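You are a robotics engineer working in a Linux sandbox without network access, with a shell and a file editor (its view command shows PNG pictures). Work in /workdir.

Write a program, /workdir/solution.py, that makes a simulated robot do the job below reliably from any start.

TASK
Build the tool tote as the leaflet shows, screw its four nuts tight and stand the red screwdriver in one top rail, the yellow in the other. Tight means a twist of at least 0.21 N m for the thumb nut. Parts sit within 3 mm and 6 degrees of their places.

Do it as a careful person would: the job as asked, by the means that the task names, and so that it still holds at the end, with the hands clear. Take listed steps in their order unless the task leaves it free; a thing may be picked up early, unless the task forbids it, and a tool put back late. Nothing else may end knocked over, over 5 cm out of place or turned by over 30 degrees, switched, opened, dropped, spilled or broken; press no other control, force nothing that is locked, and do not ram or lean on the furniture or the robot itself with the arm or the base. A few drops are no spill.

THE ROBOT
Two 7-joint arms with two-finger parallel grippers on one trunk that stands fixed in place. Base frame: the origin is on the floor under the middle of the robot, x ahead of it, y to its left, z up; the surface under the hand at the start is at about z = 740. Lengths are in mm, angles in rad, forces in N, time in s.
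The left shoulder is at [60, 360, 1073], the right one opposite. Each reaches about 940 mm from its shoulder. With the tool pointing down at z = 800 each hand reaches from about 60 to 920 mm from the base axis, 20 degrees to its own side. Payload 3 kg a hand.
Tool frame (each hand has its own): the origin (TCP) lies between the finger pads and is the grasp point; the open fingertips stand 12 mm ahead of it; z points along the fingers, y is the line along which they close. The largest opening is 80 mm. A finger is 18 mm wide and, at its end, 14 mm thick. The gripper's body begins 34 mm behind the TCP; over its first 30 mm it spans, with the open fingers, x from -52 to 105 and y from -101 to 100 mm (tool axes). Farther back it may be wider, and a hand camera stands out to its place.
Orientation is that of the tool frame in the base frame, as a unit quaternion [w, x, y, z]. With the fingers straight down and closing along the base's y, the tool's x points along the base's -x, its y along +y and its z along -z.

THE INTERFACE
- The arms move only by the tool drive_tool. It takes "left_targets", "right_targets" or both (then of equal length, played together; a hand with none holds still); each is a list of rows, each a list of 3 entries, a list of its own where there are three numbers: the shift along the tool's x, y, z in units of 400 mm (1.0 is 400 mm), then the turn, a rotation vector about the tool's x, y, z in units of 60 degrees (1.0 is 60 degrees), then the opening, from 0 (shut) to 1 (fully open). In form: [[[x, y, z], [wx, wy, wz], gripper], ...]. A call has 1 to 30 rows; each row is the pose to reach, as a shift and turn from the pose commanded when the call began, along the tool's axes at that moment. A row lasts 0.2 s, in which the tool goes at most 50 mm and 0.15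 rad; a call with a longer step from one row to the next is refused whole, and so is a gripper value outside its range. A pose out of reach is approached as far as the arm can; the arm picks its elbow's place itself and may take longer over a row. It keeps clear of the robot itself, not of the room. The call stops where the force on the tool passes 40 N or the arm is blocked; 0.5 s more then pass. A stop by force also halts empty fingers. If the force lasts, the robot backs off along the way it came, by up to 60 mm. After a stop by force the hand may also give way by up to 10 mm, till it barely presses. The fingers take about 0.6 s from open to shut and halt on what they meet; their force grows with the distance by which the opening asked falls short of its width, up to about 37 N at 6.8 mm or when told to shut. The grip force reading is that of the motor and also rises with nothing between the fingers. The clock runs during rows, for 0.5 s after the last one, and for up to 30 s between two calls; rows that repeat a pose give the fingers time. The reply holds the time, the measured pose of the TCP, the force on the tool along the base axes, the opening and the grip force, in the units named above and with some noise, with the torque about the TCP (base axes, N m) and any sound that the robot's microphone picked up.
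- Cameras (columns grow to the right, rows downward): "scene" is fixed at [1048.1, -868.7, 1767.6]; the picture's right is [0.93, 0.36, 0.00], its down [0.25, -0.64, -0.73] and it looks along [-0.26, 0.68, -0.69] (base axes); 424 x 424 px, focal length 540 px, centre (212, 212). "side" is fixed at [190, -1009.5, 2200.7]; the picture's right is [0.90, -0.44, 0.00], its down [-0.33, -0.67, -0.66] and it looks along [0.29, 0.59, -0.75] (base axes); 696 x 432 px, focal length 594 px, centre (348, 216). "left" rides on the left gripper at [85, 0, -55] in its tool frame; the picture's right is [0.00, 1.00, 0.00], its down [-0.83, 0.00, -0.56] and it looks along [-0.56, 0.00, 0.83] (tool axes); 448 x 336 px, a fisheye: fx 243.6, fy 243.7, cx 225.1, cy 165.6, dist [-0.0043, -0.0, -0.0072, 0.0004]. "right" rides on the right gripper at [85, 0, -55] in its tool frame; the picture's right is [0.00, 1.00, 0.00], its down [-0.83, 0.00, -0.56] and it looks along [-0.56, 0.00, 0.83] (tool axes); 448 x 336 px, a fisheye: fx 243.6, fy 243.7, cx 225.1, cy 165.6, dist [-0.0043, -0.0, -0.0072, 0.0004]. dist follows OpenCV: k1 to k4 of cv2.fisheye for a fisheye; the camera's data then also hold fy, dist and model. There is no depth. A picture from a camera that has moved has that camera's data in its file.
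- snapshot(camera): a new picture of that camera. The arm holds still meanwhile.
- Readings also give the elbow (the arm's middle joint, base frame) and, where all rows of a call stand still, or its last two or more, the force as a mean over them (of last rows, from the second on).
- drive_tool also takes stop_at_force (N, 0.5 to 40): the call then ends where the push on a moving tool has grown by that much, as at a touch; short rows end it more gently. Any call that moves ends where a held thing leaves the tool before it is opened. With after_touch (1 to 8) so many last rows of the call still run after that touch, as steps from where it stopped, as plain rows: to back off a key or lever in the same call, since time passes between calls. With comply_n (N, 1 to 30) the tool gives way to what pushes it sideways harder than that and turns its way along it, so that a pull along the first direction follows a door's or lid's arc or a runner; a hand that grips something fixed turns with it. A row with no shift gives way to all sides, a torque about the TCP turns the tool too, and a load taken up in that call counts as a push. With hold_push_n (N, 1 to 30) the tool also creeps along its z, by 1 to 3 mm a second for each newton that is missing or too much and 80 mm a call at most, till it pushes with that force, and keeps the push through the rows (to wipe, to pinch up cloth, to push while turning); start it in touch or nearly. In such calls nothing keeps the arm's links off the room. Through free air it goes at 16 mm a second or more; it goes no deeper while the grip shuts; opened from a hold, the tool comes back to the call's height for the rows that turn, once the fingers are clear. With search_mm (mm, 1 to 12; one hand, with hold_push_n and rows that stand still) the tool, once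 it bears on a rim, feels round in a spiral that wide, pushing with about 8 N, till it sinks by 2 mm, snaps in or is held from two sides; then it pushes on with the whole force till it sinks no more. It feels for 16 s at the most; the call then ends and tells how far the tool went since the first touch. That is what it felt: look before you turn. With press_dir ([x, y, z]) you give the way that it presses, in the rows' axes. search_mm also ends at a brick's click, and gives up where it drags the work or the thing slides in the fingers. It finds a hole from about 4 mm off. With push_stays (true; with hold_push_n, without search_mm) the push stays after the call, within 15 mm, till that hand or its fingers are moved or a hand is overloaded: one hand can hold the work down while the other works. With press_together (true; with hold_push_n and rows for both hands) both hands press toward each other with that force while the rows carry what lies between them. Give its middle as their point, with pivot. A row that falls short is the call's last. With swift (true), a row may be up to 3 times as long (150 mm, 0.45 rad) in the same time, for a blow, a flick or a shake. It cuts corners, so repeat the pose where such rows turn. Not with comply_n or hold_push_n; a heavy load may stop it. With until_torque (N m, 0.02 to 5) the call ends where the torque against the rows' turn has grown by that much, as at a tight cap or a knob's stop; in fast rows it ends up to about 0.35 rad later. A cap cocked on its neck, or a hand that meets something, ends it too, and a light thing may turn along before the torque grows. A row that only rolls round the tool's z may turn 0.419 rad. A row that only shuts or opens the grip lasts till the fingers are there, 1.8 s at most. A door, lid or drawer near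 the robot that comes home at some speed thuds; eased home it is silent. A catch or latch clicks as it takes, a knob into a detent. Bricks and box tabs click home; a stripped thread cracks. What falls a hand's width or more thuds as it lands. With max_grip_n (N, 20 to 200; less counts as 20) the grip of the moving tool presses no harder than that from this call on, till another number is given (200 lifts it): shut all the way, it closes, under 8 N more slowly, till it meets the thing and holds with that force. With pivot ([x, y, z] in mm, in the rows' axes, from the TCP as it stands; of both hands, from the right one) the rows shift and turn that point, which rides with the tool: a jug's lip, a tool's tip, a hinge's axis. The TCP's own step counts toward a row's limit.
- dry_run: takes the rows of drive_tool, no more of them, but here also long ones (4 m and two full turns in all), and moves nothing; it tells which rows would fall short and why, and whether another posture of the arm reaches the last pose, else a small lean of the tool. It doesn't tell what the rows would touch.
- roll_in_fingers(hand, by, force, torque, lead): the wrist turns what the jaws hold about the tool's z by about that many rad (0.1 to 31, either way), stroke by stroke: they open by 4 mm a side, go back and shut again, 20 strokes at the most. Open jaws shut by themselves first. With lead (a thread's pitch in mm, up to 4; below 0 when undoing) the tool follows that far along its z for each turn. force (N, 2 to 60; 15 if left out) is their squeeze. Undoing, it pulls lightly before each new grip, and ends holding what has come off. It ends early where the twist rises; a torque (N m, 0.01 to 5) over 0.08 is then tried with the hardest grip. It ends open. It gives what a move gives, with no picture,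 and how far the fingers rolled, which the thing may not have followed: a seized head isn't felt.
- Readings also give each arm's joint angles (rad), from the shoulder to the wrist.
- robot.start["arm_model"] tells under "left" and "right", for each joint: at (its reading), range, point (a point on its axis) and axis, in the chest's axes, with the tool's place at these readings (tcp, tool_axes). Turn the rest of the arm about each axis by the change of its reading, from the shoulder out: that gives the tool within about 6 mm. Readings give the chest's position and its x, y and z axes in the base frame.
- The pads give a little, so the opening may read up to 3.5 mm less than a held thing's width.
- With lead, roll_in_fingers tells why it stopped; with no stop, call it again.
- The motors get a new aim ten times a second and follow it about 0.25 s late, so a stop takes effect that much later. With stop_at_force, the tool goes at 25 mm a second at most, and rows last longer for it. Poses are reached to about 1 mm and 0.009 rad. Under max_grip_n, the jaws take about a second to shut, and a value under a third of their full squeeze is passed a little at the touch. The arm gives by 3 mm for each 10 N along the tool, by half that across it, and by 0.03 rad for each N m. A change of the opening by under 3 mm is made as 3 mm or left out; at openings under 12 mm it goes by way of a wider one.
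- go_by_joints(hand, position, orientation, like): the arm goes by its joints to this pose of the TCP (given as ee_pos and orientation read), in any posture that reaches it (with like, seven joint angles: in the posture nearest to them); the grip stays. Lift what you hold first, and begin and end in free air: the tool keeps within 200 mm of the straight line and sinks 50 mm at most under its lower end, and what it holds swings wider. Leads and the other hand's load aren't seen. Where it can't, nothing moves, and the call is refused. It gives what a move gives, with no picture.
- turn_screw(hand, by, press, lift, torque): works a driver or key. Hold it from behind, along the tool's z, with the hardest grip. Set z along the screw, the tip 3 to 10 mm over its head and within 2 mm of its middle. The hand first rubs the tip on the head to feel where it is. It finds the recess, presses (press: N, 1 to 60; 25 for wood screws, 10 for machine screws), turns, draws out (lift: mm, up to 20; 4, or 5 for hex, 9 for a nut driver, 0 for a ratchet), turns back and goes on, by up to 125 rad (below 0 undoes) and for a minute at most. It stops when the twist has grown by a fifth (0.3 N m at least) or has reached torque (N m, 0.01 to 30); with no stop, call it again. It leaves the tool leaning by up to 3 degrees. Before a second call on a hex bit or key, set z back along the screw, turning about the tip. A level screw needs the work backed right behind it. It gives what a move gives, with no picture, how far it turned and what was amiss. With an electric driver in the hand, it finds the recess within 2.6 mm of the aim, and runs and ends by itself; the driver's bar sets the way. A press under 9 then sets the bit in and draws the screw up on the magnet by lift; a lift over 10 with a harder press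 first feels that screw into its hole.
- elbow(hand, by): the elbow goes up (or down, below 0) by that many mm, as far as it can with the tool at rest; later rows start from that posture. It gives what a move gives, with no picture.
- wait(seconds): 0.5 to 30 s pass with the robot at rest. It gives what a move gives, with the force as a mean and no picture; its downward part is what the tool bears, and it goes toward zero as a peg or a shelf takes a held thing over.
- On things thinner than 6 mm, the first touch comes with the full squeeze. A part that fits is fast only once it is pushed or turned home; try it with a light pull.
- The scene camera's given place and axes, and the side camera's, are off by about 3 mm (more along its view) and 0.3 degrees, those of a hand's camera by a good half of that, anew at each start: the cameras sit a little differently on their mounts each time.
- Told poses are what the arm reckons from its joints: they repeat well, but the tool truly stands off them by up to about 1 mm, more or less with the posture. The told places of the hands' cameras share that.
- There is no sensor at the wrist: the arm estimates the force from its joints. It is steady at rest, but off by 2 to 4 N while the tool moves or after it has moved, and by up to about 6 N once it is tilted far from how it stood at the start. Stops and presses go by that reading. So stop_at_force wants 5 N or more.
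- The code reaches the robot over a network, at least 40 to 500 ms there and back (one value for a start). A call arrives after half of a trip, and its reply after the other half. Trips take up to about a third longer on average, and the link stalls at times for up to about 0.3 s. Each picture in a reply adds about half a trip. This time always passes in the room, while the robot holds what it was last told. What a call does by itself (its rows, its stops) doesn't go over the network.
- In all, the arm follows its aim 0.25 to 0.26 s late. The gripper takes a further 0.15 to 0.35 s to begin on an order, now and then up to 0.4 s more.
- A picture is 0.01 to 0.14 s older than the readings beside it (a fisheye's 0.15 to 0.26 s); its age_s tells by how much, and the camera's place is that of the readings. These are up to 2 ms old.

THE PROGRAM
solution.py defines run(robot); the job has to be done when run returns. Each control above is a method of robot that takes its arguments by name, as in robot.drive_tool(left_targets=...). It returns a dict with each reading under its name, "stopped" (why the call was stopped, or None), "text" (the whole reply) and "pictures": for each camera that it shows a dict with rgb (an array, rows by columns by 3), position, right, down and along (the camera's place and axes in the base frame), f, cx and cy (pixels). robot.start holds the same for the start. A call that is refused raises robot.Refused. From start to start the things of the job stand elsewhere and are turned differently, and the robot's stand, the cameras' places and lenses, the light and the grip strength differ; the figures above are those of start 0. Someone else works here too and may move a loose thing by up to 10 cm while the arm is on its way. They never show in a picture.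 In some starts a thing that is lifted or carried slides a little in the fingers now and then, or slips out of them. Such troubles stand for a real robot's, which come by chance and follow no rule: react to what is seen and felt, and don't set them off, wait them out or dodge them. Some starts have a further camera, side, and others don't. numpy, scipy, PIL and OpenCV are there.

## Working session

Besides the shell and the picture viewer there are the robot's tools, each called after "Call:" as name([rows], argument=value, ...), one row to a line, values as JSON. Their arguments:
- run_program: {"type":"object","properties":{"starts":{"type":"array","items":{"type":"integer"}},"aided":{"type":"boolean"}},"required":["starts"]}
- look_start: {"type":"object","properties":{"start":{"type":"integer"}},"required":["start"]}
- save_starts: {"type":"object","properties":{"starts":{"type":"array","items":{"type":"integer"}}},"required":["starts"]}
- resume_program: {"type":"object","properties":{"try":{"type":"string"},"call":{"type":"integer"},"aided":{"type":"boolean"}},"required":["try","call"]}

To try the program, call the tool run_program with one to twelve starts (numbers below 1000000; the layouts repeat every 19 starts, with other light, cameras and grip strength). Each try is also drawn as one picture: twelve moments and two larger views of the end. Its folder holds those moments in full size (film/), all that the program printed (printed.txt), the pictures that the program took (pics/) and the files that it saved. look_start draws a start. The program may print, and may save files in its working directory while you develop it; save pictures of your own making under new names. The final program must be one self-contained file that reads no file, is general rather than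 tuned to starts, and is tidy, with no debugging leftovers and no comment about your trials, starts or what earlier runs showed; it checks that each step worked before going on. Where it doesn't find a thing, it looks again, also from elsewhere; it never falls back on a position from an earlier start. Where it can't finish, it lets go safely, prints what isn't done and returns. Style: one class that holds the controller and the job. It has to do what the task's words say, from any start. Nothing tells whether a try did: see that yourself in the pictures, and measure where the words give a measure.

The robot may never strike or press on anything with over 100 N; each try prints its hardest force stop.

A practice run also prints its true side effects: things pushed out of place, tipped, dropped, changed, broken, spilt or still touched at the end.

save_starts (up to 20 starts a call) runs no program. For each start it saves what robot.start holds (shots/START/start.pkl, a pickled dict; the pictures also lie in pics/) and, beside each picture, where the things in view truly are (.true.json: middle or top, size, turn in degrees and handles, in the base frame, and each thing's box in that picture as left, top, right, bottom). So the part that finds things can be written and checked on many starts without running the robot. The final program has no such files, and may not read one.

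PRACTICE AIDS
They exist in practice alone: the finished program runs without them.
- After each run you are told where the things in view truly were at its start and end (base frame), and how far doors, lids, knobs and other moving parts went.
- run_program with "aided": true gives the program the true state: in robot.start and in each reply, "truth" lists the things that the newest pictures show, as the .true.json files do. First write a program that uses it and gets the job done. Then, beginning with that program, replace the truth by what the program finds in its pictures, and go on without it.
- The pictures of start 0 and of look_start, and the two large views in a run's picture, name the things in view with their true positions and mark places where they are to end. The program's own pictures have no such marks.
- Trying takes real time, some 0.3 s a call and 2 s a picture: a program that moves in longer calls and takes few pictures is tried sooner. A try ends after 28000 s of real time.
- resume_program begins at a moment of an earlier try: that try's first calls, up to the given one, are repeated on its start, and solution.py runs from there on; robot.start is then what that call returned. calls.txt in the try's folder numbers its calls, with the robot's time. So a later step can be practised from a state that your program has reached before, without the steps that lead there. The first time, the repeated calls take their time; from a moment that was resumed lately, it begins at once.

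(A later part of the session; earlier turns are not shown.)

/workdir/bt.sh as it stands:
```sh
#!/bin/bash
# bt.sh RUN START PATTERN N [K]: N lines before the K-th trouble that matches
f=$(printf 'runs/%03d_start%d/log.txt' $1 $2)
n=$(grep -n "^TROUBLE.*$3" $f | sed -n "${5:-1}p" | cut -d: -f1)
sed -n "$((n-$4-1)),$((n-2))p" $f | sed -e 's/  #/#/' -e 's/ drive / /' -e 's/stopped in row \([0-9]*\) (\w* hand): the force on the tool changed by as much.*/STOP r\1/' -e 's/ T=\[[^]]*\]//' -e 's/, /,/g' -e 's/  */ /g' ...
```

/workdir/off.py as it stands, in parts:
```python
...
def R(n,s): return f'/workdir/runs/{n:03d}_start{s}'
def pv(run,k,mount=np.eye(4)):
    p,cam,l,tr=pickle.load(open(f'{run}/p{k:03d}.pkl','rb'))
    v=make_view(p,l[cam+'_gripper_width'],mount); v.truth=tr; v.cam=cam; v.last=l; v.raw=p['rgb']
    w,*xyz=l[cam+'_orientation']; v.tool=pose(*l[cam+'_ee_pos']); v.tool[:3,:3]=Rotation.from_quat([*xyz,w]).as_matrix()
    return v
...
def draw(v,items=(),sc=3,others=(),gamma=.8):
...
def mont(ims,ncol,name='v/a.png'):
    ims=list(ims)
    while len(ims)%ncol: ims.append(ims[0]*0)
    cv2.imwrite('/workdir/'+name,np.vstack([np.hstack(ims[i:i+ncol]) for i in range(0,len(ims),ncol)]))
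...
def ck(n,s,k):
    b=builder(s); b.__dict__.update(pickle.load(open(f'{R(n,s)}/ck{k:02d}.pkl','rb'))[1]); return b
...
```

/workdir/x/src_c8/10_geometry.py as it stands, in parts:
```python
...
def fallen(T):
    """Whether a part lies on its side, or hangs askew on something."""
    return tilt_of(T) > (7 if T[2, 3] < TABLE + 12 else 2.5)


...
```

```bash
cd /workdir; cat src/50_arms.py; ./bt.sh 22 39 "slipped" 5 1; echo;  ./bt.sh 22 39 "did not get" 22 1; echo; ./bt.sh 22 39 "did not get" 6 2
```

```text
# ---------------------------------------------------------------- the job

HANDS = ("left", "right")
OTHER = {"left": "right", "right": "left"}
SIDE = {"left": 1, "right": -1}
WORKTOP = ((530, 990), (-680, 680))
NEAR_EDGE, RIGHT_EDGE = 520.0, -480.0                       # the table reaches at least this far
LEAFLET_FOOT, LEAFLET_END = 935.0, -215.0                   # the leaflet leans back from beyond this x, left of this y
SITE = pose(630, -20, TABLE, 90)                            # about where both hands reach all of the tote
HOVER = 30.0                                                # how far above its entry a part is first looked at
TIGHT = (0.25, 0.3)                                         # N m: the twist asked for, with a margin for the reading's noise
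PAD_TORQUE = 0.012                                          # N m that the pads pass to a nut for each N of grip
BENDS = [(0.5, 0.5, 0.5), (0.5, 0.9, 0.1), (0.9, 0.5, 0.1), (0.1, 0.9, 0.3), (0.9, 0.9, 0.2), (0.8, 0.0, 0.0)]
DITHER = [(0, 0, 0), (0, 0, 0), (0.7, 0, 0), (-0.7, 0, 0), (0, 0.7, 0), (0, -0.7, 0), (0, 0, 0.5), (0, 0, -0.5)]

# cost: of the grasp itself; cramp: what little room and a long way add to it
Hold = namedtuple("Hold", "hand grasp cost cramp")


class Trouble(Exception):
    """A step did not go as planned."""


class ToteBuilder:
    def __init__(self, robot):
        self.robot = robot
        self.now = robot.start
        chest = np.eye(4)
        chest[:3, :3], chest[:3, 3] = np.array(self.now["chest axes"]).T, self.now["chest position"]
        self.shoulder = {h: carry(chest, robot.start["arm_model"][h]["point"][1]) for h in HANDS}
        self.bias = {h: np.zeros(3) for h in HANDS}         # the tool's reading less its place by the camera's data
        self.aim = {h: self.tcp(h) for h in HANDS}          # the pose last commanded
        self.opening = {h: 80.0 for h in HANDS}
        self.mount = {h: np.eye(4) for h in HANDS}          # how each camera truly sits
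        self.calibrated = {h: False for h in HANDS}
        self.held = {h: None for h in HANDS}
        self.busy = None                                    # the hand that moved last
        self.floor = None
        self.loose = []                                     # parts on the table
        self.built = [SimpleNamespace(kind="floor", seat=pose(), fast=True)]        # parts in the tote
        self.stands = []                                    # the boards' rack and the screwdrivers' block
        self.right_edge = RIGHT_EDGE                        # how far the table is known to reach
        self.block_home = None                              # where the block stood, while it is pulled aside
        self.pulled_for = []                                # the parts for whose sake it was pulled
        self.drag = None                                    # how the floor is going to be dragged
        self.drags = 0                                      # how often it has been
        self.sited = False                                  # whether the floor lies where it is to stay

    # ------------------------------------------------------------ the arms

    def tcp(self, hand):
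        w, *xyz = self.now[hand + "_orientation"]
        T = pose(*self.now[hand + "_ee_pos"] - self.bias[hand])
        T[:3, :3] = Rotation.from_quat([*xyz, w]).as_matrix()
        return T

    def width(self, hand):
        return self.now[hand + "_gripper_width"]

    def bearing(self, hand, point):
        arm = point - self.shoulder[hand]
        return np.degrees(np.arctan2(arm[1], arm[0]))

    def reaches(self, hand, T, spare=4.0):
        arm = posture(self.shoulder[hand], T)
        return spare < arm.stretch < 460 and abs(arm.turn) < WRIST_SWING - 15 and arm.bend > -12

    def pulled_in(self, hand, T, spare=4.0):
        """T, drawn toward the shoulder as far as the arm's length asks."""
        inward = unit((self.shoulder[hand] - T[:3, 3]) * (1, 1, 0))
        for _ in range(3):
            T = pose(*inward * max(0.0, spare - posture(self.shoulder[hand], T).stretch)) @ T
        return T

    def drive(self, hand, path, openings=None, **options):
        """Take the tool through the poses, one to a row. Tells whether it was stopped by a force."""
        openings = openings or [self.opening[hand]] * len(path)
        self.opening[hand], self.busy = openings[-1], hand
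        for first in range(0, len(path), 20):
            start, part = self.aim[hand], path[first:first + 20]
            steps = [untwist(inv(start) @ T) for T in part]
            rows = [[(s[:3] / 400).tolist(), (s[3:] / 60).tolist(), w / 80] for s, w in zip(steps, openings[first:])]
            self.now = self.robot.drive_tool(**{hand + "_targets": rows}, **options)
            stopped, tcp = self.now["stopped"], self.tcp(hand)
            touched = bool(stopped) and "as much as was asked" in self.now["text"]
            self.aim[hand] = nearest_on([start] + part, tcp) if touched else part[-1]
            miss = untwist(inv(self.aim[hand]) @ tcp)
            shift, turn = np.linalg.norm(miss[:3]), np.linalg.norm(miss[3:])
            short = "out of reach" in self.now["text"]
            if short or (stopped and not touched) or (not touched and (shift > 1.8 or turn > 1)):
                self.aim[hand] = tcp
            self.check_grip(hand)
            if short or (not options and (stopped or shift > 12 or turn > 5)):
                raise Trouble(f"the {hand} arm did not get where it was sent")
            if stopped:
                return True
        return False

    def check_grip(self, hand):
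        part = self.held[hand]
        if part and ("left the tool" in self.now["text"] or self.width(hand) < 0.875 * part.span - 4.5):
            self.held[hand], self.aim[hand] = None, self.tcp(hand)
            raise Trouble(f"a {KINDS[part.kind].name} slipped out of the fingers")

    def move(self, hand, T, step=40.0, turn=7.5, rest=0, **options):
        return self.drive(hand, between(self.shoulder[hand], self.aim[hand], T, step, turn) + [T] * rest, **options)

    def feel(self, hand, T, force):
        """Go straight to T till the tool meets this force; slowly at both ends, where it is likely to."""
        start = self.aim[hand]
        length, gone, shares = max(apart3(start, T), 1.0), 0.0, []
        while gone < length:
            gone += 2.5 if gone < 9 or gone > length - 14 else 5.0
            shares.append(min(1.0, gone / length))
        path = [start @ twist(share * untwist(inv(start) @ T)) for share in shares]
        return self.drive(hand, path + [T], stop_at_force=force)

    def grip(self, hand, opening):
        self.opening[hand] = float(opening)
        self.drive(hand, [self.aim[hand]] * 2)
        return self.width(hand)

    def settle(self, hand, T, points, within=0.45):
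        """Move to T, and correct till these points of the tool's frame are where they should be."""
        for _ in range(4):
            before = self.now[hand + "_wrist_force"][2]
            self.move(hand, T, step=15, rest=1)
            if self.now[hand + "_wrist_force"][2] > before + 9:
                raise Trouble("a part met the tote too early")
            miss = np.linalg.norm((carry(self.tcp(hand), points) - carry(T, points))[:, :2], axis=1).max()
            if miss < within:
                break
            self.aim[hand] = T @ twist(0.6 * untwist(inv(T) @ self.tcp(hand)))

    def raise_elbow(self, hand):
        """The arm lets its elbow wander sideways, but reach and room are reckoned with it up."""
        arm = posture(self.shoulder[hand], self.aim[hand]).wrist - self.shoulder[hand]
        aside = unit(np.cross(arm, UP)) @ (self.now[hand + "_elbow"] - self.shoulder[hand])
        if abs(aside) > 110:
            self.now = self.robot.elbow(hand=hand, by=300)
            log("elbow", aside, unit(np.cross(arm, UP)) @ (self.now[hand + "_elbow"] - self.shoulder[hand]))

    def travel(self, hand, T, rest=0):
        """Take the hand to T over everything on the table, with the other hand out of the way."""
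        other = OTHER[hand]
        if not self.held[other] and apart(self.aim[other], self.home(other)) > 8 and apart(T, self.home(hand)) > 8:
            self.travel(other, self.home(other))
        shoulder, start, part = self.shoulder[hand], self.aim[hand], self.held[hand]
        cloud = self.cloud()
        low = 835 + start[2, 3] - carry(start @ part.grasp, SKINS[part.kind])[:, 2].min() if part else 935
        for height in np.arange(max(low, min(start[2, 3], T[2, 3])), 1150, 20):
            A, B = (raised(P, max(0.0, height - P[2, 3])) for P in (start, T))
            across = [self.pulled_in(hand, P) for P in [A] + between(shoulder, A, B, 36)]
            if all(self.room(hand, P, 80, cloud, part) > 20 for P in across):
                break
        path = between(shoulder, start, across[0], 30) + across[1:] + between(shoulder, across[-1], T, 30)
        self.drive(hand, [self.pulled_in(hand, P, 2) for P in path] + [T] * rest)
        self.raise_elbow(hand)

    def home(self, hand):
        """Where the hand waits; over the table if it holds a part."""
        return tool((600, SIDE[hand] * 420, 1090) if self.held[hand] else (430, SIDE[hand] * 480, 1050))

    def go_home(self, hand):
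        """Take the hand to where it waits; by the joints if the arm has wound itself up."""
        try:
            self.travel(hand, self.home(hand))
        except Trouble:
            if self.aim[hand][2, 3] < 880:
                raise
            *xyz, w = Rotation.from_matrix(self.home(hand)[:3, :3]).as_quat().tolist()
            self.now = self.robot.go_by_joints(hand=hand, position=self.home(hand)[:3, 3].tolist(), orientation=[w, *xyz],
                                               like=list(self.robot.start[hand + "_joint angles"]))
            self.aim[hand] = self.tcp(hand)
            self.check_grip(hand)

    def back_off(self, hand):
        """Get a hand out from among the parts, wherever it was stopped."""
        if self.held[hand] or self.aim[hand][2, 3] > 940:
            return
        if self.width(hand) > 2 and self.opening[hand] < self.width(hand):
            self.grip(hand, min(80.0, self.width(hand) + 12))
        self.move(hand, self.pulled_in(hand, self.aim[hand] @ pose(z=-60)), step=15)

    # ------------------------------------------------------------ room for the hand

    def things(self, *but):
        """Everything on the table as (kind, pose)."""
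        parts = [(p.kind, p.pose) for p in self.loose + self.stands if not any(p is b for b in but)]
        built = [p for p in self.built if self.floor is not None and not any(p is b for b in but)]
        return parts + [(p.kind, self.floor @ p.seat) for p in built]

    def cloud(self, *but):
        return heap(*(carry(T, SKINS[kind]) for kind, T in self.things(*but)))

    def room(self, hand, T, opening, cloud, part=None):
        """The gap, up to 25 mm, that the hand at T and the part in it leave to the table and the cloud's points."""
        corners = carry(T, RIG_CORNERS)
        lowest = corners[:, 2].min()
        leaflet = np.maximum(LEAFLET_FOOT + 0.3 * (corners[:, 2] - TABLE) - corners[:, 0], LEAFLET_END - corners[:, 1])
        gaps = [25, lowest - TABLE, leaflet.min() + 10, arm_gap(self.shoulder[hand], T, cloud)]
        bodies = [(RIG, T, lowest), (Shape((), np.array(fingers(opening)), ()), T, T[2, 3] - 20)]
        if part:
            bodies.append((SHAPES[part.kind], T @ part.grasp, carry(T @ part.grasp, SKINS[part.kind])[:, 2].min()))
        for shape, place, bottom in bodies:
            points = carry(inv(place), above(cloud, bottom - 25))
            reach = np.abs(shape.boxes).max((0, 1), initial=40) + 25
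            gaps.append(distance(shape, points[(np.abs(points[:, :2]) < reach[:2]).all(1)]).min(initial=25))
        return min(gaps)

#60 t=130.3 r [1] p=[587.4,-262.7,833.7] F=[-0.7,0.5,0.6] w=52.0 g=0.1 
#61 t=133.4 r [12,np.int64(8)] p=[587.3,-262.6,806.5] F=[0.7,1.1,0.0] w=52.0 g=0.1 
#62 t=134.9 r [2] p=[587.3,-262.7,806.1] F=[0.5,0.7,0.3] w=29.9 g=21.6 
#63 t=136.1 r [3] p=[587.5,-262.9,827.4] F=[1.0,1.1,-2.0] w=29.9 g=21.0 
#64 t=137.5 r [13] p=[587.2,-263.0,898.3] F=[0.8,1.6,-0.9] w=0.0 g=16.2 stopped in row 3 (right hand): the held thing left the tool; the commanded pos

#112 t=241.0 r [1] p=[661.3,-295.4,786.8] F=[-1.1,0.1,0.2] w=52.0 g=0.2 
#113 t=244.0 r [12,np.int64(8)] p=[661.7,-294.8,758.3] F=[0.4,-1.4,0.2] w=52.0 g=0.1 
#114 t=246.0 r [2] p=[661.7,-294.8,758.4] F=[0.3,-1.4,0.2] w=29.9 g=21.3 
#115 t=247.3 r [3] p=[661.6,-294.5,780.4] F=[-0.3,-0.8,-2.2] w=29.9 g=20.6 
== ck2 call 115 t=247.3 built 0 cpu 49
#116 t=252.5 r [20] p=[600.0,-0.1,929.9] F=[0.7,-1.1,-1.8] w=29.9 g=20.4 
#117 pic 46 right
held post [ 1.24 0.25 -0.24 -0.11 2.91 0.12] 0.64 [0.29 0.05 0.22 0.25 0.44 0.17]
#118 t=258.1 l [20] p=[598.4,125.0,1037.6] F=[-1.0,4.8,1.9] w=52.0 g=0.1 
#119 t=259.3 l [3] p=[598.0,125.1,1037.9] F=[-0.6,5.1,2.0] w=52.0 g=0.0 
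#120 pic 47 left
sight post [-2.39 -1.51 -2.69 -0.23 -1.41 -0.71] 0.83 [0.09 0.34 0.51 0.34 0.32 0.21]
#121 t=261.3 l [5] p=[598.7,71.6,996.4] F=[0.8,2.6,1.4] w=52.0 g=0.0 
#122 pic 48 left
sight post [ 1.96 -0.27 1.19 0.05 -1.82 -0.08] 0.79 [0.08 0.14 0.36 0.23 0.28 0.21]
#123 t=262.5 l [1] p=[600.1,59.6,986.8] F=[-0.7,2.9,3.4] w=52.0 g=0.1 
#124 t=265.6 l [12,np.int64(8)] p=[599.3,39.3,966.8] F=[-2.1,2.7,0.8] w=52.0 g=0.1 
#125 t=267.1 l [2] p=[599.6,39.5,966.5] F=[-1.7,1.7,1.4] w=29.9 g=20.8 
#126 t=268.5 r [2] p=[599.9,0.0,930.0] F=[-0.3,-1.2,-0.7] w=41.8 g=0.0 
#127 t=270.4 r [6] p=[599.7,-32.4,961.5] F=[0.7,1.5,-2.5] w=41.8 g=0.0 
#128 t=271.5 r [2] p=[599.4,-67.3,997.0] F=[0.2,0.5,-2.3] w=41.8 g=0.2 
#129 t=272.1 r [20] p=[599.4,-67.3,997.2] F=[0.0,0.2,-2.3] w=41.8 g=0.0 stopped in row 1 (left hand): the held thing left the tool; the commanded pose

#252 pic 101 right
#253 t=543.6 r [9] p=[879.7,-230.2,954.6] F=[0.0,0.3,-1.3] w=79.7 g=0.0 
#254 pic 102 right
#255 t=546.4 r [9] p=[879.2,-400.6,954.8] F=[-0.4,0.0,-1.9] w=79.7 g=0.1 
#256 pic 103 right
#257 t=548.7 r [9] p=[867.1,-521.0,954.6] F=[1.1,0.0,-1.1] w=79.7 g=0.1 right hand out of reach,approached as far as the arm can: row 5 (row 5: joint 
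```

```bash
cd /workdir; f=runs/022_start39/log.txt; awk '/#129 t=/{p=1} p' $f | grep -v "^  #.* pic" | grep -v "^  #[0-9]* t=.* drive [lr] \[[0-9]*\] p=.*g=[0-9.]* $" | sed -e 's/ T=\[[^]]*\]//' -e 's/, /,/g' | cut -c1-260 | grep -v "^board" | head -90
```

```text
  #129 t=272.1 drive r [20] p=[599.4,-67.3,997.2] F=[0.0,0.2,-2.3] w=41.8 g=0.0 stopped in row 1 (left hand): the held thing left the tool; the commanded pose is now the measured one heard: thud stopped in row 1 (left hand): the held thing left the tool; the c
PRINT Taking stock again: the right arm did not get where it was sent.
TROUBLE the right arm did not get where it was sent build>step>go_on_with>hand_over>travel>drive
  #131 t=278.5 go_by l [[430.0,480.0,1050.0],[6.123233995736766e-17,0.0,1.0,0.0],[0.199,-0.272,0.143,2.272,0.04,1.138,0.319]] p=[429.0,479.7,1050.0] F=[2.6,-0.5,-0.2] w=0.0 g=15.9 
tote again [ 0.08 -0.22  0.    0.    0.    0.09] 0.55
seated post [ 0.62 -1.85  4.84  2.    1.14 -1.16] 0.27
seated post [-0.97  2.71 -0.93 -3.14 -0.25 -0.33] 0.24
seated post [-0.29  2.99  0.88 -3.94 -0.07  0.08] 0.22
seated post [-1.    2.85  1.14 -1.11  0.98 -0.48] 0.29
find handle [0.43,0.18,0.17,0.16,0.18]
find post [0.23,0.27,0.1]
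find rail [0.9,0.59]
find nut [0.95,0.87,0.67,0.68]
find red [0.14]
find yellow [0.15]
close post [(array([597.  , 50.33,765.83,-66.48, 63.34, 63.67]),0.46),(array([597.19, 50.52,764.81,-66.54, 63.72, 63.37]),0.48)]
  #174 t=383.0 elbow r [300] p=[639.5,-38.8,879.9] F=[0.9,-0.3,-1.4] w=79.7 g=0.2  right hand out of reach,approached as far as the arm can: row 1
elbow -132.49005650098897 -47.32805066917647
close post [(array([630.72,-72.4 ,768.99,-73.05, 60.48, 62.25]),0.23),(array([629.5 ,-70.59,776.13,-72.92, 61.02, 62.64]),0.28)]
  #179 t=394.1 elbow r [300] p=[429.5,-479.2,1050.1] F=[-1.3,0.9,-0.8] w=79.7 g=0.0  right hand out of reach,approached as far as the arm can: row 1
elbow 175.78773752995647 118.4291563299608
  #208 t=438.2 elbow r [300] p=[769.9,-120.2,954.6] F=[0.9,-0.1,-0.5] w=79.7 g=0.0  right hand out of reach,approached as far as the arm can: row 1
elbow -114.88329396925118 -62.50077353703476
  #213 t=445.1 elbow r [300] p=[769.4,-459.8,954.8] F=[1.1,0.1,-1.5] w=79.7 g=0.0  right hand out of reach,approached as far as the arm can: row 1
elbow -117.49537020136395 -62.84981271316931
tote again [3.06 1.21 0.   0.   0.   0.3 ] 0.68
seated post [ 2.23 -0.54 -4.87  1.18  2.04 -0.39] 0.33
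seated post [ 0.24  0.92 -2.39 -1.45  3.84 -0.15] 0.29
seated post [ 0.9   0.56 -1.92  0.3   0.04 -1.7 ] 0.24
seated post [ 2.03  0.35  0.2  -2.    2.61 -1.12] 0.3
find handle [0.52,0.17,0.13]
find post [0.2,0.26,0.12]
find rail [0.93,0.83]
find nut [0.92,0.79,0.84,0.67]
find red [0.14,0.07]
find yellow [0.13,0.06]
  #216 t=479.7 elbow r [300] p=[429.4,-479.6,1049.5] F=[0.7,0.6,-1.9] w=79.7 g=0.0  right hand out of reach,approached as far as the arm can: row 1
elbow 173.98055756017257 114.31582963059918
close post [(array([599.48, 53.17,754.28,-58.98, 59.81, 69.04]),0.36),(array([600.48, 52.59,752.24,-62.32, 59.83, 67.34]),0.4)]
close post [(array([800.16,275.03,774.37,-70.33, 63.11, 49.87]),np.float64(0.0)),(array([800.82,276.51,772.93,-70.25, 63.53, 50.06]),np.float64(0.0))]
  #243 t=529.4 elbow r [300] p=[599.4,-570.4,974.4] F=[0.0,1.7,-0.3] w=79.7 g=0.1  right hand out of reach,approached as far as the arm can: row 1
elbow -115.16245890689956 -80.32164325618778
  #257 t=548.7 drive r [9] p=[867.1,-521.0,954.6] F=[1.1,0.0,-1.1] w=79.7 g=0.1  right hand out of reach,approached as far as the arm can: row 5 (row 5: joint 1 at its end (1 is at the shoulder); short by 12.0 mm and 0.0 rad)
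PRINT Taking stock again: the right arm did not get where it was sent.
TROUBLE the right arm did not get where it was sent build>take_stock>survey>sweep>look_from>travel>drive
  #260 t=556.1 elbow r [300] p=[429.6,-481.1,1050.3] F=[1.0,-0.3,-1.6] w=79.7 g=0.0  right hand out of reach,approached as far as the arm can: row 1
elbow -311.95476371696685 -64.01172839743192
tote again [-2.62  0.14  0.    0.    0.   -0.16] 0.5
find floor [0.49,0.14,0.13,0.15]
seated post [ 0.24 -3.04  1.76  1.43  0.05 -1.38] 0.26
seated post [-1.19 -3.81 -0.36  1.58 -2.12  0.48] 0.32
seated post [-2.47 -0.25 -0.5  -3.44 -3.26 -2.14] 0.27
seated post [ 2.07 -2.65 -0.69  2.76 -0.49 -0.54] 0.25
find handle [0.45,0.16,0.16,0.2,0.2]
find post [0.23,0.27,0.11]
find rail [0.96,0.6]
find nut [0.88,0.9,0.68,0.67]
find red [0.14]
find yellow [0.15,0.05]
close post [(array([ 747.35,-607.21, 761.02, 118.75, -17.46,-117.56]),0.24),(array([ 747.28,-609.05, 756.76, 115.  , -19.46,-120.8 ]),0.15)]
close post [(array([ 991.77,-604.92, 766.02, -15.34,  83.65, -13.91]),0.3),(array([ 991.1 ,-604.98, 765.95, -15.33,  83.75, -13.86]),0.29)]
tote again [ 0.95 -0.23  0.    0.    0.    0.76] 0.68
seated post [ 1.1  -2.01 -3.54  1.77  1.66  1.33] 0.24
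seated post [-0.91  0.08 -5.48 -1.47 -2.45  0.15] 0.27
seated post [-0.82  0.11 -0.06  1.14 -2.57  0.22] 0.28
seated post [ 1.02 -1.38 -1.63  5.59  2.1   1.11] 0.32
find handle [0.53,0.15,0.14]
find post [0.19,0.26,0.11]
find rail [0.93,0.8]
find nut [0.88,0.76,0.88,0.67]
find red [0.14,0.07]
find yellow [0.13,0.06]
  #337 t=737.2 elbow r [300] p=[430.6,-480.2,1049.6] F=[0.2,0.5,-0.8] w=79.7 g=0.1  right hand out of reach,approached as far as the arm can: row 1
elbow -110.53257676924642 -55.900138121678104
close post [(array([598.92, 50.43,753.04,-65.4 , 70.98, 66.59]),0.49),(array([598.93, 50.36,753.23,-65.69, 70.83, 66.12]),0.49)]
close post [(array([800.11,273.77,772.86,-70.01, 61.76, 50.13]),np.float64(0.0)),(array([800.49,273.63,771.39,-69.46, 61.39, 50.75]),np.float64(0.0))]
tote again [ 0.   -0.01  0.    0.    0.    0.  ] 0.68
seated post [ 3.13  0.56 -1.76 -1.24  1.48  0.05] 0.22
seated post [ 1.44  0.22  2.55 -1.7   1.62  0.58] 0.23
seated post [-0.82  0.13 -0.01  1.14 -2.56  0.18] 0.28
seated post [ 1.03 -1.35 -1.62  5.66  2.09  1.24] 0.32
find handle [0.51,0.14,0.13]
find post [0.26,0.24,0.12]
find rail [0.93,0.8]
find nut [0.89,0.76,0.85,0.85]
find red [0.14]
find yellow [0.11]
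close post [(array([599.78, 51.29,751.71,-64.36, 65.37, 65.69]),0.41),(array([599.97, 51.02,750.46,-64.62, 66.22, 66.51]),0.5)]
close post [(array([797.53,239.22,776.47,-52.59, 82.  , 75.68]),0.31),(array([796.33,237.28,782.04,-36.52,102.39, 87.93]),0.35)]
PRINT Taking stock again: not all parts can be found.
```

```bash
cd /workdir; f=runs/022_start39/log.txt; grep -n -B8 -m1 "^close post" $f | grep pic; tail -22 $f | cut -c1-220; cat src/20_parts.py | sed -n 1,175p
```

```text
144-  #102 pic 42 right
147-  #105 pic 43 right
find rail [0.94, 0.8]
find nut [0.89, 0.74, 0.83, 0.84]
find red [0.13]
find yellow [0.11, 0.05]
  #510 t=1143.7 drive r [15] p=[430.6, -479.6, 1049.8] F=[0.6, 0.9, -1.9] T=[-0.14, 0.05, 0.03] w=79.7 g=0.1 
  #511 t=1148.2 drive l [19] p=[604.7, 79.7, 859.8] F=[1.2, -2.8, 0.2] T=[0.3, 0.06, -0.04] w=79.9 g=0.1 
  #512 pic 218 left
  #513 t=1153.2 drive l [20] p=[611.7, 93.0, 860.0] F=[0.3, -2.1, 1.7] T=[0.21, 0.07, -0.07] w=79.9 g=0.0 
  #514 t=1154.2 drive l [2] p=[611.6, 93.2, 860.0] F=[0.1, -2.1, 1.3] T=[0.2, 0.04, -0.08] w=79.9 g=0.1 
  #515 pic 219 left
close post [(array([600.46,  52.14, 753.82, -63.38,  60.52,  66.63]), 0.42), (array([599.6 ,  50.4 , 752.5 , -66.13,  68.91,  65.26]), 0.53)]
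== ck3 call 515 t=1154.2 built 0 cpu 344
  #516 t=1159.9 drive l [20] p=[595.6, 58.7, 934.7] F=[0.1, -1.6, 1.1] T=[0.09, 0.12, -0.02] w=52.0 g=0.0 
  #517 t=1161.6 drive l [5] p=[595.8, 59.0, 868.3] F=[-1.0, -0.6, 1.9] T=[-0.06, 0.02, -0.04] w=52.0 g=0.0 
  #518 pic 220 left
sight post [ 0.33  0.1  -1.15  0.36  0.36 -0.59] 0.38 [0.16 0.22 0.63 0.61 0.73 0.17]
PRINT Taking stock again: a corner post is not where it was.
TROUBLE a corner post is not where it was build>step><genexpr>>rescue>pick>take_hold>come_to>sight
  #519 t=1163.3 drive l [4] p=[593.9, 57.8, 927.9] F=[0.1, -1.6, 0.3] T=[0.12, -0.06, -0.06] w=52.0 g=0.1 
  #520 t=1167.3 drive l [16] p=[428.6, 481.3, 1049.5] F=[0.0, -1.1, 0.7] T=[0.12, -0.06, 0.06] w=52.0 g=0.0 
  #521 t=1168.5 drive r [3] p=[430.9, -479.5, 1049.8] F=[0.0, -0.2, -1.2] T=[0.07, -0.06, 0.05] w=79.7 g=0.0 
PRINT Not done: 4 x corner post, 2 x short board, 2 x long board, 2 x divider, 1 x handle board, 2 x top rail, 4 x thumb nut, 1 x red screwdriver, 1 x yellow screwdriver.
# ---------------------------------------------------------------- the parts
# Each part's origin is in the middle of its underside, with x along its length.

SUNK, DECK, RIM, RAIL_TOP, ROD_TOP = 14.0, 18.0, 88.0, 98.0, 107.0      # heights in the built tote
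RODS = [(115.0, 60.0), (-115.0, 60.0), (-115.0, -60.0), (115.0, -60.0)]
NUT_R, NUT_HUB, NUT_H, NUT_GRIP, NUT_GAPE = 13.8, 5.4, 16.0, 15.5, 36.0
THREAD = 6.0                # how far over the rail a nut takes the thread; it sinks by 1 mm a turn


def floor_shape():
    cuts = [(90.9, 5.3), (33.9, 5.3), (33.9, 56.3), (26.1, 56.3), (26.1, 5.3)]
    half = cuts + [(-x, y) for x, y in cuts[::-1]]
    edges = outline(half + [(-x, -y) for x, y in half], DECK, 8)
    edges += outline([(137, 82), (-137, 82), (-137, -82), (137, -82)], DECK, 10)
    for x, y in RODS:
        edges += outline([(x + a, y + b) for a, b in 15.9 * np.array([(1, 1), (-1, 1), (-1, -1), (1, -1)])], DECK, 8)
    rods = [(x, y, DECK, ROD_TOP, 2.8, 2.8) for x, y in RODS]
    return solid([box(-137, 137, -82, 82, 0, DECK)], None, edges, rods)


def post_shape():
    corners = [box(*sorted((4 * a, 15 * a)), *sorted((4 * b, 15 * b)), 0, 74) for a in (1, -1) for b in (1, -1)]
    return solid(corners + [box(-7, 7, -7, 7, 0, 74)], 6, circle(0, 0, 74, 3.75, 8) + circle(0, 0, 0, 3.75, 8))


def board_shape(thickness, panels):
    """A board whose few edges across its thickness count threefold, as they alone place it when seen edge-on."""
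    shape = solid([box(x0, x1, -thickness / 2, thickness / 2, z0, z1) for x0, x1, z0, z1 in panels], 7)
    across = shape.edges[:, 0, 1] != shape.edges[:, 1, 1]
    return shape._replace(edges=np.repeat(shape.edges, np.where(across, 3, 1), 0))


def rail_shape():
    holes = [e for x, y, r in ((60, 11, 4), (-60, 11, 4), (0, -5, 3.75)) for e in circle(x, y, 10, r, 10)]
    return solid([box(-75, 75, -26, 26, 0, 10)], 8, holes)


def nut_shape():
    rims = circle(0, 0, NUT_H, NUT_R, 20) + circle(0, 0, NUT_HUB, NUT_R, 20) + circle(0, 0, 0, 7, 12)
    rims += circle(0, 0, NUT_H, 3.05, 10) + circle(0, 0, 0, 3.05, 10)
    return solid(edges=rims, rounds=[(0, 0, 0, NUT_HUB, 7, 7), (0, 0, NUT_HUB, NUT_H, NUT_R, NUT_R)])


def driver_shape():
    profile = [(57, 10), (59.5, 12), (63, 12), (72, 9), (86, 13), (123, 13), (134, 8.5)]
    handle = [(0, 0, z0, z1, r0, r1) for (z0, r0), (z1, r1) in zip(profile, profile[1:])]
    rims = circle(0, 0, 134, 8.5, 14) + circle(0, 0, 59.5, 12, 14)
    return solid(edges=rims, rounds=[(0, 0, 0, 57, 3, 3)] + handle)


SHAPES = {
    "floor": floor_shape(),
    "post": post_shape(),
    "long": board_shape(6, [(-107, 107, 0, 70)]),
    "short": board_shape(6, [(-52, 52, 0, 70)]),
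    "divider": board_shape(6, [(-55.5, -5.5, 0, 73.5), (5.5, 55.5, 0, 73.5), (-55.5, 55.5, 0, 36.5)]),
    "handle": board_shape(9, [(-90, -34, 0, 73.5), (34, 90, 0, 73.5), (-26, 26, 0, 73.5), (-72, 72, 37, 100),
                              (-60, -43, 90, 148), (43, 60, 90, 148), (-60, 60, 129, 148)]),
    "rail": rail_shape(),
    "nut": nut_shape(),
    "red": driver_shape(),
    "yellow": driver_shape(),
    "rack": solid([box(-136, 136, -145, 145, 0, 22)]),
    "block": solid([box(-65, 65, -20, 20, 0, 44)]),
}
SKINS = {kind: skin(shape, 15 if kind == "rack" else 7) for kind, shape in SHAPES.items()}

# foot: how high it stands over the table as laid out; level: the height at which it shows in a plan view;
# turn: the angle after which it looks the same (0 if round); width: between the fingers;
# sure: the least rating at which it counts as found in a plan view; seen: the least share of its edges
# that a close picture has to show; entry: how far over its seat it first meets the tote;
# seats: its places in the floor's frame.
Kind = namedtuple("Kind", "name colour foot level turn width sure seen entry seats")
HOLES = [pose(x, 0, RAIL_TOP - 57) for x in (99, -99)]
KINDS = {
    "floor": Kind("floor", "wood", 0, DECK, 180, 0, 0.1, 0.33, 0, [pose()]),
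    "post": Kind("corner post", None, 0, 74, 90, 30, 0.09, 0.5, 93, [pose(x, y, SUNK) for x, y in RODS]),
    "short": Kind("short board", "green", 6, 70, 180, 6, 0.1, 0.42, 70, [pose(x, 0, DECK, 90) for x in (115, -115)]),
    "long": Kind("long board", "green", 6, 70, 180, 6, 0.1, 0.42, 70, [pose(0, y, DECK) for y in (60, -60)]),
    "divider": Kind("divider", "wood", 6, 73.5, 180, 6, 0.1, 0.42, 74, [pose(x, 0, SUNK, 90) for x in (30, -30)]),
    "handle": Kind("handle board", "wood", 6, 148, 180, 9, 0.1, 0.42, 74, [pose(0, 0, SUNK)]),
    "rail": Kind("top rail", "wood", 0, 10, 360, 52, 0.45, 0.55, 19, [pose(104, 0, RIM, -90), pose(-104, 0, RIM, 90)]),
    "nut": Kind("thumb nut", "black", 0, NUT_H, 0, 2 * NUT_R, 0.35, 0.48, 9, [pose(*r, RAIL_TOP) for r in RODS]),
    "red": Kind("red screwdriver", "red", 5, 105, 0, 26, 0.04, 0.3, 57, HOLES[:1]),
    "yellow": Kind("yellow screwdriver", "yellow", 5, 105, 0, 26, 0.04, 0.3, 57, HOLES[1:]),
}
BOARDS, DRIVERS, SMALL = ("short", "long", "divider", "handle"), ("red", "yellow"), ("post", "rail", "nut")
FINISHED = np.concatenate([carry(seat, SKINS[k]) for k in KINDS for seat in KINDS[k].seats if k not in DRIVERS])
IN_RACK = [(kind, pose(x, y, 6)) for kind, x, y in [("short", 70, -126), ("short", -70, -126), ("divider", 72, -63),
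                                                    ("divider", -72, -63), ("long", 0, 0), ("long", 0, 63),
                                                    ("handle", 0, 126)]]
FLOOR_RIM = np.array(outline([(137, 82), (-137, 82), (-137, -82), (137, -82)], 0, 15))[:, 0]


def footprint(kind):
    """Points along the outline of a part, as seen from above."""
    corners = cv2.convexHull(SKINS[kind][:, :2].astype(np.float32))[:, 0].tolist()
    return np.array(outline(corners, 0, 12))[:, 0]


def ends(kind):
    """The two ends of a part's underside."""
    return SHAPES[kind].boxes[:, :, 0].max(initial=0) * np.array([[1, 0, 0], [-1, 0, 0]])


def strain(route, seat):
    """The lever at which the table's friction twists a post by which the floor is dragged through these poses."""
    rims = np.array([carry(T, FLOOR_RIM) for T in route])
    arms = rims - np.array([(T @ seat)[:3, 3] for T in route])[:, None]
    return np.abs(np.cross(arms[1:], unit(np.diff(rims, axis=0)))[..., 2].mean(1)).mean()


def intrusion(route, points):
    """How far the points come into a margin round the floor while it is dragged through these poses."""
    return max(0.0, *(((137 + 22, 82 + 22) - np.abs(carry(inv(T), points)[:, :2])).min(1).max() for T in route))


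def middle_of(kind, T):
    """A level frame in the middle of a part."""
    return pose(*carry(T, (0, 0, SKINS[kind][:, 2].max() / 2)))


def flipped(kind, T):
    """The part turned upside down where it is."""
    return T @ twist([0, 0, SKINS[kind][:, 2].max(), 0, 180, 0])


def alike(kind, T):
    """The poses that put a part in the same place, the most upright first."""
    both = kind in ("post", "short", "long", "rail")
    return sorted([T, flipped(kind, T)] if both else [T], key=tilt_of)


def levelled(kind, T):
    """A part that lies askew, set level about its middle, with its lowest point where it is."""
    axis = max([*T[:3, :3].T, *-T[:3, :3].T], key=lambda a: a[2])
    turn = twist([0, 0, 0, *unit(np.cross(axis, UP)) * np.degrees(np.arccos(min(axis[2], 1)))])
    level = middle_of(kind, T) @ turn @ inv(middle_of(kind, T)) @ T
    return raised(level, carry(T, SKINS[kind])[:, 2].min() - carry(level, SKINS[kind])[:, 2].min())


def grounded(kind, T):
    """A part's pose as a picture gives it, put flat on the table if it is nearly so."""
    level = levelled(kind, T)
    T = level if tilt_between(T, level) < 2 else T
    height = carry(T, SKINS[kind])[:, 2].min() - TABLE
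    return raised(T, -height) if height < 3 else T


def guises(part):
    """The poses that a fallen part can be taken for, in its own frame: either way up, as it lies or set level."""
    level = levelled(part.kind, part.pose)
    poses = [part.pose] + [level] * (tilt_between(part.pose, level) > 3)
    return [inv(part.pose) @ T for P in poses for T in alike(part.kind, P)]


def rests(kind):
    """The ways in which a part can lie on the table, each with a boxy shape that lies so."""
    shape, found = SHAPES[kind], []
    boxes = [*shape.boxes, *(box(-max(r), max(r), -max(r), max(r), z0, z1) for _, _, z0, z1, *r in shape.rounds)]
    for turn in {"post": [(0, 0), (0, 90)], "rail": [(0, 0), (90, 0)], "nut": [(0, 0), (0, 180), (0, 90)]}.get(
            kind, [(90, 0)] if kind in BOARDS else [(0, 90)]):
        T = twist([0, 0, 0, *turn, 0]).round()
        points = carry(T, SKINS[kind])
        T = pose(*-(points.min(0) + points.max(0))[:2] / 2, -points[:, 2].min()) @ T
        found.append((T, shape if turn in ((0, 0), (0, 180)) else solid(np.sort(carry(T, boxes), 1), 7)))
    return found


def turns(kind):
    """The turns about its upright that leave a part as it is."""
    return [pose(yaw=a) for a in range(0, 360, KINDS[kind].turn or 15)]


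# ---------------------------------------------------------------- the hand, in the tool frame
```

```bash
cd /workdir; cat > t.py <<'E'
from off import *
b=ck(22,39,3)
p=[p for p in b.loose if fallen(p.pose)][0]
ims=[]
for k in (218,219,220):
    v=pv(R(22,39),k,b.mount['left'])
    ims.append(draw(v,[],2)[100:560,200:700]); 
for k in (218,219,220):
    v=pv(R(22,39),k,b.mount['left'])
    ims.append(draw(v,[(SHAPES['post'],p.pose)],2)[100:560,200:700])
mont(ims,3)
E
python t.py; cat src/35_find.py
```

```text
# ---------------------------------------------------------------- finding parts in plan views

CELL = 2.0


def tint(rgb, colour):
    """Where a picture, in which the table is (1, 1, 1), has the colour."""
    r, g, b = np.moveaxis(rgb, -1, 0)
    if colour == "green":
        return g > 1.25 * r
    if colour == "red":
        return r > 2.2 * g
    if colour == "yellow":
        return (g > 2.8 * b) & (g > 0.72 * r)
    if colour == "wood":
        return (r > 1.3 * b) & (r > g) & (r < 2.2 * g)
    return (colour == "black") & (np.maximum(np.abs(r - g), np.abs(b - g)) < 0.1 + 0.1 * g) & (g < 0.55)


def seen_on(view, points):
    """The colours, with the table as white, that the view shows at a grid of points, and where it sees them."""
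    uv = pixels(view, carry(inv(view.pose), points))
    few = points[::4, ::4]
    hidden = screened(view.hand, LENS, carry(inv(view.tool), few.reshape(-1, 3)), 4).reshape(few.shape[:2])
    hidden = np.kron(hidden, np.ones((4, 4), bool))[:uv.shape[0], :uv.shape[1]]
    return colours(view, uv) / view.white, in_picture(view, uv) & ~hidden


def table_colour(view):
    points = np.stack(np.meshgrid(np.arange(540, 920, 8.0), np.arange(-480, 560, 8.0), TABLE), -1)[:, :, 0]
    view.white = 1.0
    rgb, ok = seen_on(view, points)
    rgb = rgb[ok] if ok.sum() > 50 else view.rgb.reshape(-1, 3)
    colourful = np.ptp(rgb, axis=1) / (rgb.sum(1) + 1) - rgb.sum(1) / 8000
    return np.median(rgb[colourful <= np.percentile(colourful, 30)], 0) + 1


def plan_view(views, xs, ys, z, colour):
    """Over a level plane: the edges that the views agree on, as doubled directions, and the colour's share."""
    points = np.stack(np.meshgrid(xs, ys, z, indexing="ij"), -1)[:, :, 0]
    total = np.zeros((len(xs), len(ys), 3), np.float32)
    weights = np.full((len(xs), len(ys), 1), 1e-3, np.float32)
    for view in views:
        eye = view.pose[:3, 3]
        near = np.ix_(np.abs(xs - eye[0]) < 560, np.abs(ys - eye[1]) < 400)
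        if min(points[near].shape[:2]) < 4 or eye[2] < z + 20:
            continue
        rgb, ok = seen_on(view, points[near])
        tone = np.sqrt(rgb.clip(0)).astype(np.float32)
        dx, dy = cv2.Sobel(tone, -1, 0, 1), cv2.Sobel(tone, -1, 1, 0)
        power = (dx ** 2 + dy ** 2).sum(2) + 0.4 ** 2
        field = np.dstack([(dx ** 2 - dy ** 2).sum(2) / power, 2 * (dx * dy).sum(2) / power, tint(rgb, colour)])
        weight = cv2.erode(ok.astype(np.float32), None) * (250 / np.linalg.norm(points[near] - eye, axis=2)) ** 3
        total[near] += field * weight[..., None]
        weights[near] += weight[..., None]
    return cv2.GaussianBlur(total / weights, (0, 0), 0.7)


def stencil(shape, top, yaw, half):
    """What plan_view shows around a shape whose top face lies in the plane."""
    out = np.zeros((2 * half + 1, 2 * half + 1, 3), np.float32)
    edges = carry(pose(yaw=yaw), shape.edges[(np.abs(shape.edges[:, :, 2] - top) < 0.1).all(1)])[:, :, :2]
    run = edges[:, 1] - edges[:, 0]
    angle, length = 2 * np.arctan2(run[:, 0], -run[:, 1]), np.linalg.norm(run, axis=1)
    for share in np.linspace(0.0625, 0.9375, 8):
        i, j = np.rint((edges[:, 0] + share * run) / CELL + half).astype(int).T
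        np.add.at(out[:, :, :2], (i, j), np.c_[np.cos(angle), np.sin(angle)] * length[:, None] / length.sum() / 8)
    cells = CELL * np.arange(-half, half + 1)
    grid = np.stack(np.meshgrid(cells, cells, top - 0.1, indexing="ij"), -1).reshape(-1, 3)
    gap = distance(shape, carry(pose(yaw=-yaw), grid)).reshape(out.shape[:2])
    inside, around = gap == 0, (gap > 3) & (gap < 9)
    out[:, :, 2] = 0.5 * (inside / inside.sum() - around / around.sum())
    return out


def candidates(views, shape, info, area, count):
    """The likeliest (score, pose) pairs for a shape that stands on the table."""
    radius = np.linalg.norm(skin(shape, 7)[:, :2], axis=1).max()
    half = int(radius / CELL) + 6
    xs, ys = (np.arange(lo - half * CELL, hi + half * CELL, CELL) for lo, hi in area)
    field = plan_view(views, xs, ys, TABLE + info.foot + info.level, info.colour)
    best, turn = -9.0, 0.0
    for yaw in np.arange(0, min(info.turn, 180) or 1, max(2.5, 210 / radius)):
        score = cv2.matchTemplate(field, stencil(shape, info.level, yaw, half), cv2.TM_CCORR)
        best, turn = np.maximum(best, score), np.where(score > best, yaw, turn)
    found = []
    for _ in range(count):
        i, j = np.unravel_index(best.argmax(), best.shape)
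        found.append((float(best[i, j]), pose(xs[i + half], ys[j + half], TABLE + info.foot, turn[i, j])))
        cv2.circle(best, (int(j), int(i)), int(min(1.5 * radius, 40) / CELL), -9.0, -1)
    return found


def nearest_views(views, kind, T, count=3):
    """The nearest views that show most of a part at T."""
    points = carry(T, SKINS[kind][::len(SKINS[kind]) // 30 + 1])

    def shown(view):
        free = ~screened(view.hand, LENS, carry(inv(view.tool), points), 2)
        return (free & in_picture(view, pixels(view, carry(inv(view.pose), points)))).mean()

    return sorted([v for v in views if shown(v) > 0.5], key=lambda v: np.linalg.norm(v.pose[:3, 3] - T[:3, 3]))[:count]


def colour_share(views, kind, T, others):
    """How much of a part at T shows in the part's colour, where the other (shape, pose) pairs don't hide it."""
    middle = SKINS[kind].mean(0)
    points, matches = carry(T, middle + 0.85 * (SKINS[kind][::3] - middle)), []
    for view in views:
        q = carry(inv(view.pose), points)
        free = in_picture(view, pixels(view, q))
        for shape, place, grow in screens_for(view, others):
            free &= ~screened(shape, inv(place)[:3, 3], carry(inv(place), q), grow + 2)
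        matches += tint(colours(view, pixels(view, q))[free] / view.white, KINDS[kind].colour).tolist()
    return sum(matches) / (len(matches) + 1)
```

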